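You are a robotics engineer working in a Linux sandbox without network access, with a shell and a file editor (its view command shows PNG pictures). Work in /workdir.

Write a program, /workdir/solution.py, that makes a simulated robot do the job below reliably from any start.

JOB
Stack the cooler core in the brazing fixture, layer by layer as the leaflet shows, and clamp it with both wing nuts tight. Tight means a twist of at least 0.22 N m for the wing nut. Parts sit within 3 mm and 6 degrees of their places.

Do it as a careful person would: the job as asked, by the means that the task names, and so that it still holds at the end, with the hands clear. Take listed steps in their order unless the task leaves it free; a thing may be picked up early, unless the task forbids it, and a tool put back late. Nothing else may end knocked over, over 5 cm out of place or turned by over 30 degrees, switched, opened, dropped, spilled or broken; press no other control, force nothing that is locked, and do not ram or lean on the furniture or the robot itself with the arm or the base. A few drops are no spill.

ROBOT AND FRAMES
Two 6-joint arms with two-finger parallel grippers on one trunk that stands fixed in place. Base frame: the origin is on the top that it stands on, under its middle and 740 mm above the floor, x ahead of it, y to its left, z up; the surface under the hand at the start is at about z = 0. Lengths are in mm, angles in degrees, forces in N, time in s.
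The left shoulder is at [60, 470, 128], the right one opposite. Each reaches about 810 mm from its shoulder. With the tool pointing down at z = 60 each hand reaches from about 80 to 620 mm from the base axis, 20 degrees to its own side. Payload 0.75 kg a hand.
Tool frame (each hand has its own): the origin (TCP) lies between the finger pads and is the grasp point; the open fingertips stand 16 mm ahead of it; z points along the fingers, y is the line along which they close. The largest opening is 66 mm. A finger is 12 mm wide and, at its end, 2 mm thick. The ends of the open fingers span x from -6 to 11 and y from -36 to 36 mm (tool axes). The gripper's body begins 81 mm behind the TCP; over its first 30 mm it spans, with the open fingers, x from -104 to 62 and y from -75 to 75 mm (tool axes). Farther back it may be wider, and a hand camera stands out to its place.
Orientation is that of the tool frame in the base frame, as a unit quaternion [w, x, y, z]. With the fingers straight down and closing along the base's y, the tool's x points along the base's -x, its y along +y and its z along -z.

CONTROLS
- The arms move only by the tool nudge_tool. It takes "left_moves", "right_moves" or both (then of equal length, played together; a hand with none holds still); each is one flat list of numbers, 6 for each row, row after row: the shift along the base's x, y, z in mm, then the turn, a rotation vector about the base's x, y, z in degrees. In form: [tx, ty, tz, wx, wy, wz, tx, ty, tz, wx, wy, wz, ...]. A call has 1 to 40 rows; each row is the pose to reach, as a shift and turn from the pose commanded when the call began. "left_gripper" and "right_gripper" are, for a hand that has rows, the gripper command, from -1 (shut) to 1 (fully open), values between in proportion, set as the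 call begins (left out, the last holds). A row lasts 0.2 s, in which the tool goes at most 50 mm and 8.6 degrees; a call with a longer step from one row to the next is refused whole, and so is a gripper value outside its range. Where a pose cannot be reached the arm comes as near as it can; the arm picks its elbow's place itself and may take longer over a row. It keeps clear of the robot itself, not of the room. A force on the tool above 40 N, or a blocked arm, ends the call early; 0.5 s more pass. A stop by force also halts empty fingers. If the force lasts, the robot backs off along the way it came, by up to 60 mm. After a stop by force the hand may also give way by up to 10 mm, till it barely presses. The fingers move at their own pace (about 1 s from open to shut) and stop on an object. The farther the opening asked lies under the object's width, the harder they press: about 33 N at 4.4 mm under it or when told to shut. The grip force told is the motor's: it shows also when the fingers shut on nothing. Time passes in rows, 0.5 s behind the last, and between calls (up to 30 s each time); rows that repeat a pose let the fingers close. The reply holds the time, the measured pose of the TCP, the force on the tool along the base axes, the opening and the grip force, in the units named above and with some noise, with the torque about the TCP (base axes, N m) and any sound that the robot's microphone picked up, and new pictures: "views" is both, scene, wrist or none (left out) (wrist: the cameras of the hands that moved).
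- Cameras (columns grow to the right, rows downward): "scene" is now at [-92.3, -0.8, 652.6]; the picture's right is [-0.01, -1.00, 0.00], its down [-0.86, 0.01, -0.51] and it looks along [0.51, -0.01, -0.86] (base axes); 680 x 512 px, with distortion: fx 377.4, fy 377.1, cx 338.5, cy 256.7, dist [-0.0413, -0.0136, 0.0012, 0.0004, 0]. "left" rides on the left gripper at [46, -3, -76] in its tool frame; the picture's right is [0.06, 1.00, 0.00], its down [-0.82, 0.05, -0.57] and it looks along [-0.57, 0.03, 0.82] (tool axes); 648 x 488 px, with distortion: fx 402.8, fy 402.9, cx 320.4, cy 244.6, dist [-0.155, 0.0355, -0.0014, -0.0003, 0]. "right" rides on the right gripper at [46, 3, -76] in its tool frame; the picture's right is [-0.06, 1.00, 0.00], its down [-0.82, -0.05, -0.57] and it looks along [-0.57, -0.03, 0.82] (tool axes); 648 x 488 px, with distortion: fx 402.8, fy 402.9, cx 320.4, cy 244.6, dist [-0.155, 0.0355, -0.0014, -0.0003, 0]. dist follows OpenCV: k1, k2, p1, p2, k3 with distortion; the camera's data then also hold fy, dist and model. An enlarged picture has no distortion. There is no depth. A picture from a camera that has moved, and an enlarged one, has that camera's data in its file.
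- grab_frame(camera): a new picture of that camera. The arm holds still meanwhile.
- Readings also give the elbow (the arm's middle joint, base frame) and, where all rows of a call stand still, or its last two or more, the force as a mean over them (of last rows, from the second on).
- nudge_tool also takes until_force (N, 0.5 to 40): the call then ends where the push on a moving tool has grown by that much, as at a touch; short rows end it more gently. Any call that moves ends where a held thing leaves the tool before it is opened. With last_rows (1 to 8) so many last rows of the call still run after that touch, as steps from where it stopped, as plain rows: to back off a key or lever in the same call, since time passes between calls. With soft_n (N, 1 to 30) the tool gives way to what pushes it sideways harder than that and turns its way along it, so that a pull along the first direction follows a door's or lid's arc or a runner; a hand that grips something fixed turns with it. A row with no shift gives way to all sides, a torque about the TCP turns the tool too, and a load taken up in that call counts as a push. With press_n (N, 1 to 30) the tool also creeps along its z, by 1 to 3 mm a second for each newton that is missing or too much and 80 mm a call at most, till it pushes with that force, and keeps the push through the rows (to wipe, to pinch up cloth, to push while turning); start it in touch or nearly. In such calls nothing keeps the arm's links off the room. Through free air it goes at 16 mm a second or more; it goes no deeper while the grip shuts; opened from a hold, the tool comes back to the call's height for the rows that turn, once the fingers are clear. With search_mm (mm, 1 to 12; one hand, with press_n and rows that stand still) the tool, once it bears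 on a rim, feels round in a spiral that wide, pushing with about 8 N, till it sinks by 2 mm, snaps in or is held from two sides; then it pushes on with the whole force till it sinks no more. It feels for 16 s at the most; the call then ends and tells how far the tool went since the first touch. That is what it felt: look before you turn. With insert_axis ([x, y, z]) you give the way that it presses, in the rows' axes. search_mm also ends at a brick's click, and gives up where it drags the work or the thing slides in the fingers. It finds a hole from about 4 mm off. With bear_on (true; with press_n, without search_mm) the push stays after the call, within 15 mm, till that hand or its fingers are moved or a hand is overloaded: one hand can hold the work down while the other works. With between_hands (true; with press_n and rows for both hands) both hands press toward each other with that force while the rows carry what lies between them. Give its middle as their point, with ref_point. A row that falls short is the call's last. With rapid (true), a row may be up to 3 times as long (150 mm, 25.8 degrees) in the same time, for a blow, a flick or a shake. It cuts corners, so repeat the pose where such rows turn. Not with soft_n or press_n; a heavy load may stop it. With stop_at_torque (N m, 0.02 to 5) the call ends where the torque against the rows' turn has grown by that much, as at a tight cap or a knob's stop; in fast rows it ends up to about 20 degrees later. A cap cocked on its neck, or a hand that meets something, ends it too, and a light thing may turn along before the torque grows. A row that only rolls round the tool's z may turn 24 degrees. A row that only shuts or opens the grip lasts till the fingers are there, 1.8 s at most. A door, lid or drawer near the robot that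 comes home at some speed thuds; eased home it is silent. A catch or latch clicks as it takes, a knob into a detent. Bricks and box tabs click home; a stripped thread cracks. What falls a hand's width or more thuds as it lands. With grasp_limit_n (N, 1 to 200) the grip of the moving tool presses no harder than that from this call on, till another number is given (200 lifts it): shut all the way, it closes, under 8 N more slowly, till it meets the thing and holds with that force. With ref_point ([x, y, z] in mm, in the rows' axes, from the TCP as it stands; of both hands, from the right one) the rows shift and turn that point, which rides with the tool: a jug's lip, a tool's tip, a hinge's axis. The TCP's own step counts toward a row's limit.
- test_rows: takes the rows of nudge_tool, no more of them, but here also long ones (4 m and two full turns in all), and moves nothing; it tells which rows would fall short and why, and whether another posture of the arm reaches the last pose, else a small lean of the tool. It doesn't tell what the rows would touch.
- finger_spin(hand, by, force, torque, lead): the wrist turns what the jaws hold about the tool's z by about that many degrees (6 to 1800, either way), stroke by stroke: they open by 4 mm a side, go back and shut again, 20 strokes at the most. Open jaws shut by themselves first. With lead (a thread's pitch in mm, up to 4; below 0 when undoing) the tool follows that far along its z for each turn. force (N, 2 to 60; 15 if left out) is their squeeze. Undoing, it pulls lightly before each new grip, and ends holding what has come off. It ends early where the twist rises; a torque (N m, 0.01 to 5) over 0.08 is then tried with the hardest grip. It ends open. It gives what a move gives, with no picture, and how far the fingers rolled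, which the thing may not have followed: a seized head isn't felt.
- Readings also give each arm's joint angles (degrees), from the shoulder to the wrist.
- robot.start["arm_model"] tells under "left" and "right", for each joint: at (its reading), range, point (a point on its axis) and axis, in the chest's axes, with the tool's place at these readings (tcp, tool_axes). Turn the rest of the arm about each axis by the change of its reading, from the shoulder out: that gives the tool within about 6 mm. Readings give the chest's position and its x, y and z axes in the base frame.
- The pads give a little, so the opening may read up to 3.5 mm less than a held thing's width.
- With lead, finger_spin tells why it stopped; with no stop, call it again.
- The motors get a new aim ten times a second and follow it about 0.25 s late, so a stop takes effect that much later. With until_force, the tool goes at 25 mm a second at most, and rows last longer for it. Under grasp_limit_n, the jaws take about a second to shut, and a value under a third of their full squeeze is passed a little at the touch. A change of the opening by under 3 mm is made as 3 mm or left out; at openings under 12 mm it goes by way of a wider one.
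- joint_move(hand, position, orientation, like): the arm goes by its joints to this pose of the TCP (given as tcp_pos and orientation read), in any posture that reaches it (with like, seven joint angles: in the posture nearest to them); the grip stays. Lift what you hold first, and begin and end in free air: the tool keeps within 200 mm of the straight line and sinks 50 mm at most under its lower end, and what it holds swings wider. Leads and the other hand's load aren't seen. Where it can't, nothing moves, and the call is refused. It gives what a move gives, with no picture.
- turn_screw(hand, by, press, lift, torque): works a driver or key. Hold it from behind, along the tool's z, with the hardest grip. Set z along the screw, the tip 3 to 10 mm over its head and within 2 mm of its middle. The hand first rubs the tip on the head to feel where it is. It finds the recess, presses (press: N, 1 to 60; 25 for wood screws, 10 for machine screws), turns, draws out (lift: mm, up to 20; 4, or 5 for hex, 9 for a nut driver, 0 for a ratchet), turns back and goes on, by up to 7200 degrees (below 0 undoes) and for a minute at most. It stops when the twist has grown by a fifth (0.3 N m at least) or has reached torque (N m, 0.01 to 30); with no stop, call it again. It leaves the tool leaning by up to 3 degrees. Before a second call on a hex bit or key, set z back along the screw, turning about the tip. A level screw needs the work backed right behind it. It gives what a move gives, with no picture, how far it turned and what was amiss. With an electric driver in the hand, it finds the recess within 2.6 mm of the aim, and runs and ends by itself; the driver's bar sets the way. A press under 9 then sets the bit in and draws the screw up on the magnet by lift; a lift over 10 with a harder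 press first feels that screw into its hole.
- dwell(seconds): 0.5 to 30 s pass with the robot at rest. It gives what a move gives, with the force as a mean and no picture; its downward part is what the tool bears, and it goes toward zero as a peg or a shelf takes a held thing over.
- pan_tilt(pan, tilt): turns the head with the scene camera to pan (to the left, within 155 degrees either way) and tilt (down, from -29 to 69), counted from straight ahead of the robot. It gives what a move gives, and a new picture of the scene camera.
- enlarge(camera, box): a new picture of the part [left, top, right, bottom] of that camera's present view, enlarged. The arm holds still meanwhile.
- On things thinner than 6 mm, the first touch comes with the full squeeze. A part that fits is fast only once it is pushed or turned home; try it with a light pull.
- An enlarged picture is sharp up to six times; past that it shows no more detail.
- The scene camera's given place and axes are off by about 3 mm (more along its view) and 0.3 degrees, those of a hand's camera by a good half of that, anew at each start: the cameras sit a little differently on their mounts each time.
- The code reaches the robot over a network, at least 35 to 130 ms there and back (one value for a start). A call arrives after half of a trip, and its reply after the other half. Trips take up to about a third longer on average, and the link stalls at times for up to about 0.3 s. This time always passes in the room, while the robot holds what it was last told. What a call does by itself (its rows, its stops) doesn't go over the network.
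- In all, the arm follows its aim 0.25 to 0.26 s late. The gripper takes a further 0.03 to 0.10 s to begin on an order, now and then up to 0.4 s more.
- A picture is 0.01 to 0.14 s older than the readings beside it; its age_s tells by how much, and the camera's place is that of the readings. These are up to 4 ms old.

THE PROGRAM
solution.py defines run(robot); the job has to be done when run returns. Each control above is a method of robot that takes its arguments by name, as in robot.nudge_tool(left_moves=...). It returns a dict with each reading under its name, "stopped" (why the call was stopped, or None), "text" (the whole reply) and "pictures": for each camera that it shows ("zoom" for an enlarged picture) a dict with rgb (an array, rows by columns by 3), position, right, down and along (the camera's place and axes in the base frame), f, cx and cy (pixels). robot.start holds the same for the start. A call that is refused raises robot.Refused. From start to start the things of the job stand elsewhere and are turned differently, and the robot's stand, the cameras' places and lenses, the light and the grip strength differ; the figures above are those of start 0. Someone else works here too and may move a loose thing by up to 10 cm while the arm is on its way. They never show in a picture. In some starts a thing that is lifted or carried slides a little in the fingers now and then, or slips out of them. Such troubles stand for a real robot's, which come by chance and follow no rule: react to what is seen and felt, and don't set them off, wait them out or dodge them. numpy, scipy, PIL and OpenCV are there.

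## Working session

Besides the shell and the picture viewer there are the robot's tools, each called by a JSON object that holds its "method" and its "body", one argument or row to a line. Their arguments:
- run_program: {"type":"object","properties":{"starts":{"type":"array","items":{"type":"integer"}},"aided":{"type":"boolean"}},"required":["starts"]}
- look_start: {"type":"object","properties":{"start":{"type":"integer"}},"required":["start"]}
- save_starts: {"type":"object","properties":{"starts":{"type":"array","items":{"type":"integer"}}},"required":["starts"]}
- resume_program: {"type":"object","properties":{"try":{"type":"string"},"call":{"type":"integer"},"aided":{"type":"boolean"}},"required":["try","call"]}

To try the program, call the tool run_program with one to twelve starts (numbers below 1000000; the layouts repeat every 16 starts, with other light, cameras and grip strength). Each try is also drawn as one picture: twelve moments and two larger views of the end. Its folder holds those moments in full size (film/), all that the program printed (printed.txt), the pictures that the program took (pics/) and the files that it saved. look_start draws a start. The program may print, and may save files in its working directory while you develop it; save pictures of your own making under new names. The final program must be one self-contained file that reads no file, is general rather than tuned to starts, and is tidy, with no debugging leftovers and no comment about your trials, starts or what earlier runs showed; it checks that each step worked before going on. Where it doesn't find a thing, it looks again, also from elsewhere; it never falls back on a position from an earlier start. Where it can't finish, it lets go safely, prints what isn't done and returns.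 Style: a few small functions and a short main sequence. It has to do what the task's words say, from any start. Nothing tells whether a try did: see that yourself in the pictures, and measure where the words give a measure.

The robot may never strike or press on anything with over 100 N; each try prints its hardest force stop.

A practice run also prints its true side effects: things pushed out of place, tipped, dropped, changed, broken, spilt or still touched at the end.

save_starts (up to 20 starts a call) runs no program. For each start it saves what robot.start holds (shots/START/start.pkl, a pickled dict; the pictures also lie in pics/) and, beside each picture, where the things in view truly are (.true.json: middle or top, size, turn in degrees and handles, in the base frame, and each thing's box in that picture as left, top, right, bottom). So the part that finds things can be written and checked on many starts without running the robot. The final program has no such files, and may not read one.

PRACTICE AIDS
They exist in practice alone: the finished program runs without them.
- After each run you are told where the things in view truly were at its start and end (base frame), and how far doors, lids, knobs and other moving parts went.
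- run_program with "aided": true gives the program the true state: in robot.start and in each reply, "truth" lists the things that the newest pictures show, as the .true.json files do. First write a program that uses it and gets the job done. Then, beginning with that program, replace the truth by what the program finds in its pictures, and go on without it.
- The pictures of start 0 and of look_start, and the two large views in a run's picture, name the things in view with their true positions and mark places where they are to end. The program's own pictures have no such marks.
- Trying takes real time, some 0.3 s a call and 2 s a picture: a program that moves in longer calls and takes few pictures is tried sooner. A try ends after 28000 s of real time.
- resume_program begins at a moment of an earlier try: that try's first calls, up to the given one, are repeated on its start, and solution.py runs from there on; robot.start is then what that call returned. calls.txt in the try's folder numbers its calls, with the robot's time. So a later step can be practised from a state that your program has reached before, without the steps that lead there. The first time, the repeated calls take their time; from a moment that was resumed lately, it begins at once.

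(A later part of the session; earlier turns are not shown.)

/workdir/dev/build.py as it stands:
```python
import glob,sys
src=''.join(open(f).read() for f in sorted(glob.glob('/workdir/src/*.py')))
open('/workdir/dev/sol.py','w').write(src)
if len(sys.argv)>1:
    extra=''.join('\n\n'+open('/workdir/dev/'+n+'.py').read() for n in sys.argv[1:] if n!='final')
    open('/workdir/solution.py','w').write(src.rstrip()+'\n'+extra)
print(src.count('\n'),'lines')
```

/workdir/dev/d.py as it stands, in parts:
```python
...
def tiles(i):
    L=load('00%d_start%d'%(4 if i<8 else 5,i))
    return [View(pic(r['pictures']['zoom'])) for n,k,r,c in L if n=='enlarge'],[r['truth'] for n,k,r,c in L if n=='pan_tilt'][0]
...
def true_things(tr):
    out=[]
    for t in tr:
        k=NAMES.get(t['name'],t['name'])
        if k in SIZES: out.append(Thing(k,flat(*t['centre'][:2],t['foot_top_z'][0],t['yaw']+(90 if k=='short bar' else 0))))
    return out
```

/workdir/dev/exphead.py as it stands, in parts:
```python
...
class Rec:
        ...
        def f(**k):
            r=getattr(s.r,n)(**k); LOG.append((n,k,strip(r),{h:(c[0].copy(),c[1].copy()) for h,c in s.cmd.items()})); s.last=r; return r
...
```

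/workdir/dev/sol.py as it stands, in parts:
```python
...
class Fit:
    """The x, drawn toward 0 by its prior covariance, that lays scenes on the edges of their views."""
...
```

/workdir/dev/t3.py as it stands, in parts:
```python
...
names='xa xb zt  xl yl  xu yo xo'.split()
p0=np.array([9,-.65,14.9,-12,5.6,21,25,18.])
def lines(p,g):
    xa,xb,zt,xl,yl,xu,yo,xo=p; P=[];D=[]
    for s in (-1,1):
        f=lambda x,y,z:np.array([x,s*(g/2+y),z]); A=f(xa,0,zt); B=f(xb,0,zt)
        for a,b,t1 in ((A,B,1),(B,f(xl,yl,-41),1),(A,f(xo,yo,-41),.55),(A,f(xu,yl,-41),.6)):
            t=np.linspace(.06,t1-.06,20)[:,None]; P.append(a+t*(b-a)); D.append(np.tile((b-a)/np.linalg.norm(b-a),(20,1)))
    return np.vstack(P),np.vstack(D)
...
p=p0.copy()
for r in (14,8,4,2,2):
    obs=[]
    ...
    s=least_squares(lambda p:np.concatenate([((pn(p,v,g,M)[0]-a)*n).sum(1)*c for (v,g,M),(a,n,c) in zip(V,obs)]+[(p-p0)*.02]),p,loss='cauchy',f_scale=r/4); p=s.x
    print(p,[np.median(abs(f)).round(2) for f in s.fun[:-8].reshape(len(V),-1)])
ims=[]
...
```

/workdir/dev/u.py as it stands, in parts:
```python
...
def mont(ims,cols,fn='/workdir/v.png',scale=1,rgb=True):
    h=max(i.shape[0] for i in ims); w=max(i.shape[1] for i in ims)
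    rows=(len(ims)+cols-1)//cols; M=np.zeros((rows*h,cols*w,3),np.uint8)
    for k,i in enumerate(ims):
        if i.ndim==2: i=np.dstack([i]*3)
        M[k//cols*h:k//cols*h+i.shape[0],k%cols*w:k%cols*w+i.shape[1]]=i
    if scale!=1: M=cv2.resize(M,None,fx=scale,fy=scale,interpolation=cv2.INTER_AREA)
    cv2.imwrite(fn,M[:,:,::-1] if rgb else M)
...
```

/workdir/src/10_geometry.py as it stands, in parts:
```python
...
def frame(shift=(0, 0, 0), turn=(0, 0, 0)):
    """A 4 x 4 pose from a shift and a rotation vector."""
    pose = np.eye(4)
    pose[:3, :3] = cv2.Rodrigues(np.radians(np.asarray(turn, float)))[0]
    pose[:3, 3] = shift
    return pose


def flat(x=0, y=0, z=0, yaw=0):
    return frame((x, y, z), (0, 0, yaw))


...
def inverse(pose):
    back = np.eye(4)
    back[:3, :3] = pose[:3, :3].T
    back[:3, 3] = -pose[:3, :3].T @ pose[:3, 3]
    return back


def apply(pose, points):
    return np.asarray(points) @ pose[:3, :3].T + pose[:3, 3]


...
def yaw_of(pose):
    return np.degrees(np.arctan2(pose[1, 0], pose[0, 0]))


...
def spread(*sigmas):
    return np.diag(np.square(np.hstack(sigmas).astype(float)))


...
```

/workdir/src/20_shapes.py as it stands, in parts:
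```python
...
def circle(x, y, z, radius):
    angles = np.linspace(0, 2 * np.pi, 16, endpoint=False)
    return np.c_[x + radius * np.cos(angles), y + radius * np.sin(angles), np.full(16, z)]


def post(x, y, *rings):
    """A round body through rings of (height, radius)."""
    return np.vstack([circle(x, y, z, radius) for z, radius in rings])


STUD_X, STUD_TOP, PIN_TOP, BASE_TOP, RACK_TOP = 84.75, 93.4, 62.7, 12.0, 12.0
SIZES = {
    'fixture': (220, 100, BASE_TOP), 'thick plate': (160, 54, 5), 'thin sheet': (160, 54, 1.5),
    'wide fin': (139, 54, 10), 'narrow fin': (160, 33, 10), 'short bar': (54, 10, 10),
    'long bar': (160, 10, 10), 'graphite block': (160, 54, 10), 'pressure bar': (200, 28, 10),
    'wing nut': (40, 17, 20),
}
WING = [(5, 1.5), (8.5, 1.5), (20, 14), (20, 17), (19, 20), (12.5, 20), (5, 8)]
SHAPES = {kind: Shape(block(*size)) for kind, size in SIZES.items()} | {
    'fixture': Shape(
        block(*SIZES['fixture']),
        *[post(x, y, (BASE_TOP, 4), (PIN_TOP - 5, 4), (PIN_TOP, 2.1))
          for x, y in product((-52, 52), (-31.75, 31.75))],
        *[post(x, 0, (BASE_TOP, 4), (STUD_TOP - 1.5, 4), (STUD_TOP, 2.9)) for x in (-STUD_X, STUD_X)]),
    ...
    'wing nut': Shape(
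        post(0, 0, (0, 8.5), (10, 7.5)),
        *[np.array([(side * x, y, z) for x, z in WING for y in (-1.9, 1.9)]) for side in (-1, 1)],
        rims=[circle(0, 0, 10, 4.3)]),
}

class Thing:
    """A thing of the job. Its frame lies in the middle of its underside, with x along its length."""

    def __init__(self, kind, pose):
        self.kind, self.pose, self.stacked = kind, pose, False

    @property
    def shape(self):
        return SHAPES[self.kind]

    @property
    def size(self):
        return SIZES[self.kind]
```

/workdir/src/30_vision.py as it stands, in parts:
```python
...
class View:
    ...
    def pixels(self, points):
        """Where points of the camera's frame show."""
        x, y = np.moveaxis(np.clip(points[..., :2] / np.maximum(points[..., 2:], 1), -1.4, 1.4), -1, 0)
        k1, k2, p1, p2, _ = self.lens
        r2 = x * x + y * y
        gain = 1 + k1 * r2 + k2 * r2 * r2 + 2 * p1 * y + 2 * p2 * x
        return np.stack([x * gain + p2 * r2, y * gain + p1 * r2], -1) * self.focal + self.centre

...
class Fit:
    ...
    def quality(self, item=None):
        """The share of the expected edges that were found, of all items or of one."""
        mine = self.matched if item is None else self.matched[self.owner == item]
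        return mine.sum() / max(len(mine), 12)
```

View /workdir/v.png

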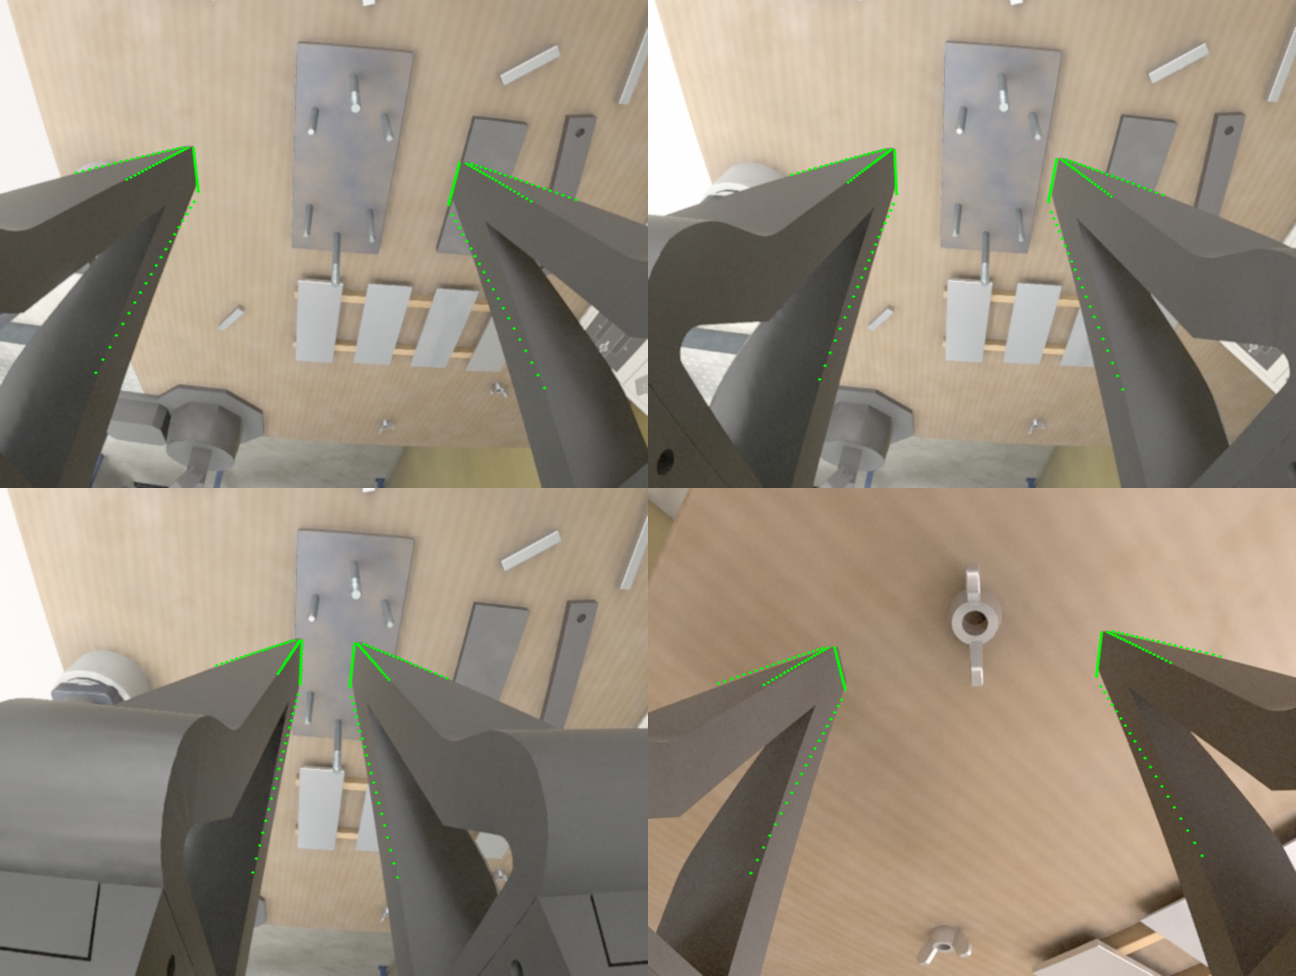

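```bash
cd /workdir/dev && sed -i 's/p0=np.array(\[9,-.65,14.9,-12,5.6,21,25,18.\])/p0=np.array([9.2,-.6,15.3,-19,5.7,19.5,29,19.8])/; s/for r in (14,8,4,2,2)/for r in (9,6,4,2,2,2)/' t3.py && python3 t3.py | tail -3
```

```text
[  9.26  -1.14  15.55 -20.95   5.3   19.76  29.64  19.58] [np.float64(0.29), np.float64(0.49), np.float64(0.42), np.float64(0.53), np.float64(0.57), np.float64(0.25), np.float64(0.14)]
[  9.26  -1.13  15.55 -20.93   5.28  19.77  29.32  19.69] [np.float64(0.27), np.float64(0.45), np.float64(0.41), np.float64(0.51), np.float64(0.56), np.float64(0.19), np.float64(0.09)]
[  9.26  -1.13  15.56 -20.92   5.28  19.77  29.38  19.68] [np.float64(0.27), np.float64(0.47), np.float64(0.41), np.float64(0.51), np.float64(0.55), np.float64(0.16), np.float64(0.09)]
```

View /workdir/v.png

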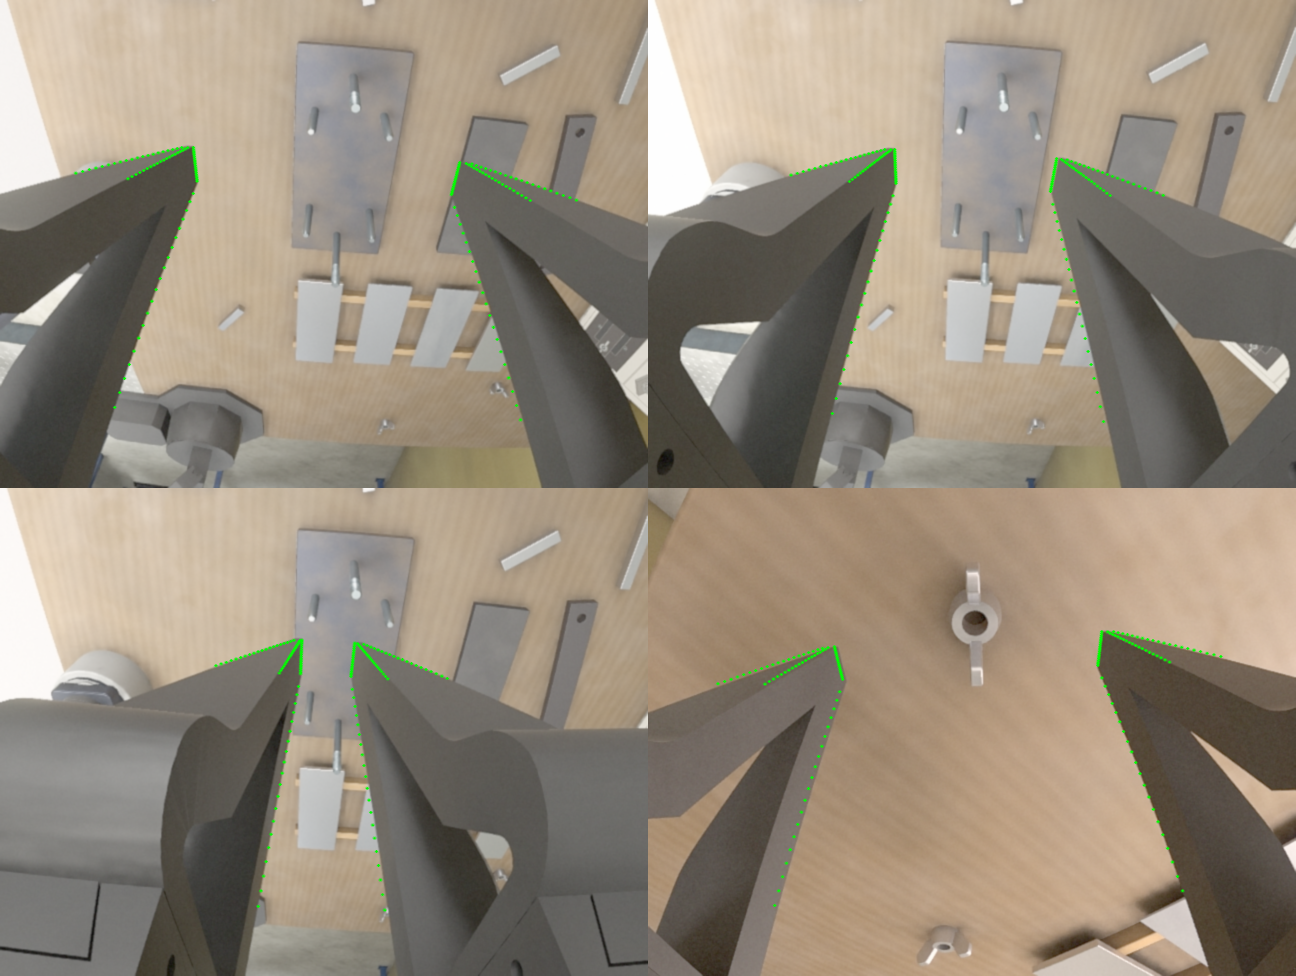

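```bash
cd /workdir/dev && python3 - <<'EOF'
s=open('t3.py').read()
s=s.replace("xa,xb,zt,xl,yl,xu,yo,xo=p; P=[];D=[]","P=[];D=[]").replace("    for s in (-1,1):\n        f=","    for s in (-1,1):\n        xa,xb,zt,xl,yl,xu,yo,xo=p[:8]; ya,yb,yll=p[8:]*s\n        f=")
s=s.replace("A=f(xa,0,zt); B=f(xb,0,zt)","A=f(xa,ya,zt); B=f(xb,yb,zt)").replace("(B,f(xl,yl,-41),1)","(B,f(xl,yl+yll,-41),1)").replace("29,19.8])","29,19.8,0,0,.6])")
s=s.replace("s.fun[:-8]","s.fun[:-11]").replace("[9.2,-.6,15.3,-19,5.7","[9.26,-1.1,15.5,-21,5.2")
open('t3b.py','w').write(s)
EOF
python3 t3b.py | tail -2
```

```text
[  9.23  -1.04  15.62 -21.26   5.65  19.55  29.6   19.63   0.09   0.13   0.29] [np.float64(0.29), np.float64(0.21), np.float64(0.62), np.float64(0.32), np.float64(0.23), np.float64(0.53), np.float64(0.47)]
[  9.25  -1.04  15.61 -21.26   5.65  19.52  29.55  19.62   0.09   0.14   0.29] [np.float64(0.29), np.float64(0.19), np.float64(0.61), np.float64(0.32), np.float64(0.23), np.float64(0.52), np.float64(0.47)]
```

```bash
cd /workdir && python3 - <<'EOF'
p='src/20_shapes.py'; s=open(p).read()
s=s.replace("WING = [(5, 1.5), (8.5, 1.5), (20, 14), (20, 17), (19, 20), (12.5, 20), (5, 8)]","WING = [(6.2, 2.9), (12.5, 2.9), (20, 13.1), (18.6, 19.2), (12.4, 19.2), (6.2, 10.6)]")
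s=s.replace("post(0, 0, (0, 8.5), (10, 7.5)),","post(0, 0, (0, 9.3), (10.6, 7.6)),").replace("rims=[circle(0, 0, 10, 4.3)]","rims=[circle(0, 0, 10.6, 4.45)]")
s=s.replace('''

class Thing:''','''FINGER = np.array([(9.25, 0, 15.6), (-1.05, 0, 15.6), (19.5, 5.65, -41), (-21.2, 5.65, -41),
                   (19.6, 29.5, -41), (-21.2, 29.5, -41)])
KNUCKLE = np.array(list(product((-24, 29), (5.6, 60), (-42, -62))))


def on_jaws(points, gap):
    """A finger's points, which count from its inner face, for both jaws in the tool's frame."""
    return [(points + (0, gap / 2, 0)) * (1, side, 1) for side in (-1, 1)]


class Thing:''')
open(p,'w').write(s)
EOF
cat > src/40_survey.py <<'EOF'

# ---------------------------------------------------------------- the table as the head camera sees it

MAP_CORNER, MAP_SIZE, MAP_HEIGHT = np.array([-80, -600]), (800, 1240), 5.0
WANTED = {'fixture': 1, 'graphite block': 1, 'thick plate': 2, 'thin sheet': 2, 'wide fin': 2, 'pressure bar': 1,
          'narrow fin': 1, 'long bar': 2, 'short bar': 4, 'wing nut': 2}
ON_RACK = ('thick plate', 'thin sheet')


def cells(points):
    """Indices into a map, which has one cell to the square mm."""
    return tuple(np.clip(points[..., :2] - MAP_CORNER + 0.5, 0, np.subtract(MAP_SIZE, 1)).astype(int).T)


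def paint(image, points, value, corner=MAP_CORNER):
    hull = cv2.convexHull(((points[:, 1::-1] - corner[::-1]) * 16).round().astype(np.int32))
    cv2.fillConvexPoly(image, hull, value, cv2.LINE_8, 4)


def grown(image, by):
    return cv2.dilate(image, cv2.getStructuringElement(cv2.MORPH_ELLIPSE, (2 * by + 1,) * 2))


class TopView:
    """The head camera's pictures laid flat on the table, with where they differ from its bare top."""

    def __init__(self, views):
        self.views, self.eye = views, views[0].pose[:3, 3]
        layers = np.array([self.laid_flat(view) for view in views])
        best = np.take_along_axis(layers, layers[..., 3:].argmax(0)[None], 0)[0]
        seen, self.light = best[..., 3] > 0, best[..., :3].mean(2)
        tint = cv2.GaussianBlur(best[..., :3] / (3 * self.light[..., None] + 3), (0, 0), 0.7)
        bare = np.median(tint[seen], axis=0)
        for _ in range(2):
            plain = seen & (np.abs(tint - bare).sum(2) < 0.05)
            bare = self.smooth(tint * plain[..., None]) / self.smooth(plain)[..., None]
        self.filled = np.where(seen, np.clip((np.abs(tint - bare).sum(2) - 0.035) / 0.04, 0, 1), 1).astype(np.float32)
        self.light /= self.smooth(self.light * plain) / self.smooth(plain)
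        self.unknown = self.filled.copy()

    @staticmethod
    def laid_flat(view):
        plane = inverse(view.pose) @ frame((*MAP_CORNER, MAP_HEIGHT))
        lens = np.c_[np.r_[np.diag(view.focal), [[0, 0]]], np.r_[view.centre, 1]]
        margin = view.margin(np.indices(view.size).T).astype(np.float32)
        return cv2.warpPerspective(np.dstack([view.image, margin]), lens @ plane[:3, [1, 0, 3]], MAP_SIZE[::-1],
                                   flags=cv2.INTER_LINEAR | cv2.WARP_INVERSE_MAP)

    @staticmethod
    def smooth(image):
        small = cv2.resize(image.astype(np.float32), None, fx=0.05, fy=0.05, interpolation=cv2.INTER_AREA)
        return cv2.resize(cv2.GaussianBlur(small, (0, 0), 3), MAP_SIZE[::-1]) + 1e-6

    def silhouette(self, kind, pose):
        """A thing's image in the map: the window that it lies in, and the mask there."""
        bodies = [apply(pose, body) - self.eye for body in SHAPES[kind].bodies]
        bodies = [self.eye + body * (MAP_HEIGHT - self.eye[2]) / body[:, 2:] for body in bodies]
        points = np.vstack(bodies)
        low, high = np.array(cells(points.min(0) - 9)), np.array(cells(points.max(0) + 9)) + 1
        mask = np.zeros(high - low, np.uint8)
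        for body in bodies:
            paint(mask, body, 1, MAP_CORNER + low)
        return np.s_[low[0]:high[0], low[1]:high[1]], mask

    def likeness(self, kind, pose):
        """Near 1 where a thing of that kind fills its image and has bare table round it."""
        window, mask = self.silhouette(kind, pose)
        inner, outer = mask & grown(1 - mask, 4), grown(mask, 5) - mask
        inside = min(cv2.mean(self.unknown[window], part)[0] for part in (mask, inner))
        return inside - cv2.mean(self.unknown[window], outer)[0]

    def brightness(self, kind, pose):
        window, mask = self.silhouette(kind, pose)
        return cv2.mean(self.light[window], mask)[0]

    def explain(self, thing):
        window, mask = self.silhouette(thing.kind, thing.pose)
        self.unknown[window][grown(mask, 3) > 0] = 0

    def proposals(self, kind, count):
        """The places (x, y, yaw) where a box of that kind's size fits best."""
        length, width = np.array(SIZES[kind][:2]) // 4 * 2 + 1
        small = cv2.resize(self.unknown, None, fx=0.5, fy=0.5, interpolation=cv2.INTER_AREA)
        found = []
        for yaw in range(0, 180, 5):
            turn = cv2.getRotationMatrix2D(np.divide(small.shape[::-1], 2), -yaw, 1)
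            turn[:, 2] += 370 - np.divide(small.shape[::-1], 2)
            turned = cv2.warpAffine(small, turn, (740, 740), borderValue=1)
            box, near, far = (cv2.boxFilter(turned, -1, (int(width + rim), int(length + rim)), normalize=False)
                              for rim in (0, 2, 10))
            merit = box / (length * width) - (far - near) / (8 * (length + width + 12))
            for i, j in np.argwhere((merit > 0.3) & (merit == cv2.dilate(merit, np.ones((9, 9))))):
                place = cv2.invertAffineTransform(turn) @ (j, i, 1)
                found.append((merit[i, j], *(2 * place[::-1] + MAP_CORNER + 0.5), yaw))
        best = []
        for _, *place in sorted(found, reverse=True):
            if len(best) < count and all(np.hypot(*np.subtract(place, other)[:2]) > 25 for other in best):
                best.append(place)
        return best

    def find(self, kind):
        """The likeliest poses of things of a kind among what is still unexplained, the best first."""
        height, found = RACK_TOP * (kind in ON_RACK), []
        for place in self.proposals(kind, 7):
            turns = (0, 45, 90, 135) if kind == 'wing nut' else (0,)
            tries = [self.settle(kind, np.add(place, (0, 0, turn)), height) for turn in turns]
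            found.append(max(tries, key=lambda pair: pair[0]))
        if kind == 'graphite block':
            found = [(merit - self.brightness(kind, pose) + 0.9, pose) for merit, pose in found if merit > 0.5]
        return [pose for _, pose in sorted(found, key=lambda pair: -pair[0])]

    def settle(self, kind, place, height):
        def pose(x):
            return flat(x[0], x[1], height, x[2])
        simplex = np.vstack([np.zeros(3), np.diag([4, 4, 300 / SIZES[kind][0]])]) + place
        best = minimize(lambda x: -self.likeness(kind, pose(x)), place, method='Nelder-Mead',
                        options={'initial_simplex': simplex, 'xatol': 0.2, 'fatol': 0.01})
        return -best.fun, pose(best.x)

    def shots(self, things, poses):
        """The views that show one of the things, each with the scene that poses(x) gives."""
        def scene(view):
            def items(x):
                head, places = poses(x)
                back = inverse(view.pose) @ head
                return [(thing.shape, back @ place, 1) for thing, place in zip(things, places)]
            return items
        middles = np.array([thing.pose[:3, 3] for thing in things])
        return [(view, scene(view)) for view in self.views
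                if view.margin(view.pixels(apply(inverse(view.pose), middles))).max() > -40]

    def sharpen(self, thing):
        """Fits a thing's edges; gives the share of them that was found."""
        def pose(x):
            return thing.pose @ flat(x[0], x[1], 0, x[2])
        fit = Fit(self.shots([thing], lambda x: (np.eye(4), [pose(x)])), spread(2, 2, 3), reaches=(3, 2, 2))
        thing.pose = pose(fit.x)
        return fit.quality()

    def tallest_unknown(self):
        """For each place, how tall something unexplained may stand there and still fit the picture."""
        there = cv2.morphologyEx((self.unknown > 0.5).astype(np.uint8), cv2.MORPH_OPEN, np.ones((7, 7)))
        solid, heights = there, there * np.float32(15)
        for height in range(15, 200, 10):
            scale = (self.eye[2] - MAP_HEIGHT) / (self.eye[2] - height)
            stretch = np.c_[np.eye(2) * scale, (self.eye[:2] - MAP_CORNER)[::-1] * (1 - scale)]
            solid = solid & cv2.warpAffine(there, stretch, MAP_SIZE[::-1], borderValue=1,
                                           flags=cv2.INTER_NEAREST | cv2.WARP_INVERSE_MAP)
            heights += solid * np.float32(10)
        return heights


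def take_stock(top, things):
    """Keeps the things that still lie where they did, and finds those that are missing."""
    kept = []
    for thing in things:
        if thing.stacked or thing.kind == 'fixture' or top.likeness(thing.kind, thing.pose) > 0.6:
            kept.append(thing)
    for thing in kept:
        top.explain(thing)
    for kind, count in WANTED.items():
        missing = count - sum(thing.kind == kind for thing in kept)
        for pose in top.find(kind) if missing else ():
            if missing and top.likeness(kind, pose) > 0.45:
                kept.append(Thing(kind, pose))
                top.sharpen(kept[-1])
                top.explain(kept[-1])
                missing -= 1
    return kept

EOF
cd dev && python3 build.py && cat > t4.py <<'EOF'
from d import *
def compare(things,tr):
    out=[]
    for t in true_things(tr):
        c=[u for u in things if u.kind==t.kind or (u.kind in ON_RACK and t.kind in ON_RACK)]
        if not c: out.append(t.kind+' NONE'); continue
        u=min(c,key=lambda u:np.linalg.norm(u.pose[:2,3]-t.pose[:2,3])); e=u.pose[:2,3]-t.pose[:2,3]; a=(yaw_of(u.pose)-yaw_of(t.pose)+90)%180-90
        out.append((t.kind,*e.round(1),round(a,1)))
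    return out
if __name__=='__main__':
  ims=[]
  for i in map(int,sys.argv[1:]):
    V,tr=tiles(i); t0=time.time(); top=TopView(V); t1=time.time(); th=take_stock(top,[]); t2=time.time()
    ex=top.unknown; top.unknown=top.filled.copy()
    print(i,len(th),'%.1f %.1f s'%(t1-t0,t2-t1),' '.join('%s:%.2f'%(t.kind[:1]+t.kind.split()[-1][0],top.likeness(t.kind,t.pose)) for t in th), th[0].pose[:2,3],yaw_of(th[0].pose).round(1))
    c=compare(th,tr); ok=[x for x in c if len(x)==4]; m=np.median([x[1:] for x in ok],0)
    print('    ',m,[(x[0],*map(float,x[1:])) if len(x)==4 else x for x in c if len(x)!=4 or np.hypot(x[1]-m[0],x[2]-m[1])>4 or abs(x[3])>3])
    top.unknown=ex; H=top.tallest_unknown(); im=np.dstack([top.filled*255,top.filled*255-ex*160,H]).astype(np.uint8); ims.append(im[::-1,::-1])
  mont(ims[:6],2,scale=.55)
EOF
python3 t4.py 0 1 2 3 4 5
```

```text
522 lines
0 18 0.4 4.5 s ff:0.87 gb:0.80 tp:0.76 tp:0.67 ts:0.80 ts:0.75 wf:0.88 wf:0.82 pb:0.74 nf:0.75 lb:0.66 lb:0.47 sb:0.80 sb:0.71 sb:0.61 sb:0.51 wn:0.90 wn:0.87 [259.88  70.22] 90.0
     [-0.6  -0.2  -0.05] [('long bar', 37.7, -227.3, -88.9)]
1 18 0.4 4.7 s ff:0.79 gb:0.81 tp:0.78 tp:0.69 ts:0.77 ts:0.79 wf:0.85 wf:0.80 pb:0.73 nf:0.78 lb:0.88 lb:0.60 sb:0.89 sb:0.82 sb:0.76 sb:0.77 wn:0.81 wn:0.86 [213.58  19.29] 90.3
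     [ 6.15 -0.3   0.25] [('thick plate', 10.2, -1.2, 0.2), ('long bar', 10.1, 5.2, 0.7)]
2 18 0.4 5.4 s ff:0.71 gb:0.65 tp:0.66 tp:0.58 ts:0.80 ts:0.77 wf:0.81 wf:0.78 pb:0.63 nf:0.79 lb:0.87 lb:0.60 sb:0.79 sb:0.62 sb:0.54 sb:0.49 wn:0.86 wn:0.82 [261.91 -30.28] 90.2
     [ 0.75 -0.3   0.  ] [('long bar', 5.2, 3.3, 0.1)]
3 18 0.5 5.4 s ff:0.88 gb:0.84 tp:0.73 tp:0.70 ts:0.80 ts:0.77 wf:0.78 wf:0.65 pb:0.79 nf:0.66 lb:0.63 lb:0.56 sb:0.85 sb:0.85 sb:0.74 sb:0.59 wn:0.84 wn:0.80 [261.56  68.94] 90.4
     [ 3.5  -1.65  0.55] [('narrow fin', -0.0, 0.8, -0.0)]
4 18 0.5 4.8 s ff:0.76 gb:0.66 tp:0.80 tp:0.69 ts:0.82 ts:0.82 wf:0.88 wf:0.88 pb:0.65 nf:0.77 lb:0.83 lb:0.66 sb:0.80 sb:0.78 sb:0.53 sb:0.50 wn:0.81 wn:0.83 [258.84  68.63] 90.2
     [-0.3  -1.05 -0.1 ] [('long bar', 2.1, 2.4, 0.6)]
5 16 0.4 4.9 s ff:0.59 gb:0.61 tp:0.69 tp:0.69 ts:0.84 ts:0.76 wf:0.56 pb:0.63 nf:0.74 lb:0.50 lb:0.46 sb:0.85 sb:0.72 sb:0.49 wn:0.47 wn:0.36 [257.   -34.28] 90.0
     [-1.65 -4.95  0.2 ] [('thick plate', -90.8, 3.7, 0.2), ('short bar', -1.0, -4.2, -3.3), ('short bar', 241.0, -43.2, 53.7), ('wide fin', 253.9, -422.5, 75.2), ('thin sheet', -5.8, -3.3, 0.2), ('long bar', -6.9, -3.2, 0.3), ('long bar', 110.1, -2.2, -9.7), ('narrow fin', -7.1, -9.7, -1.0), ('thin sheet', 78.2, -11.3, 0.2), ('wide fin', 431.9, -581.5, 67.2), ('pressure bar', -6.7, -3.9, -0.2), ('wing nut', 332.4, -14.5, -67.6)]
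```

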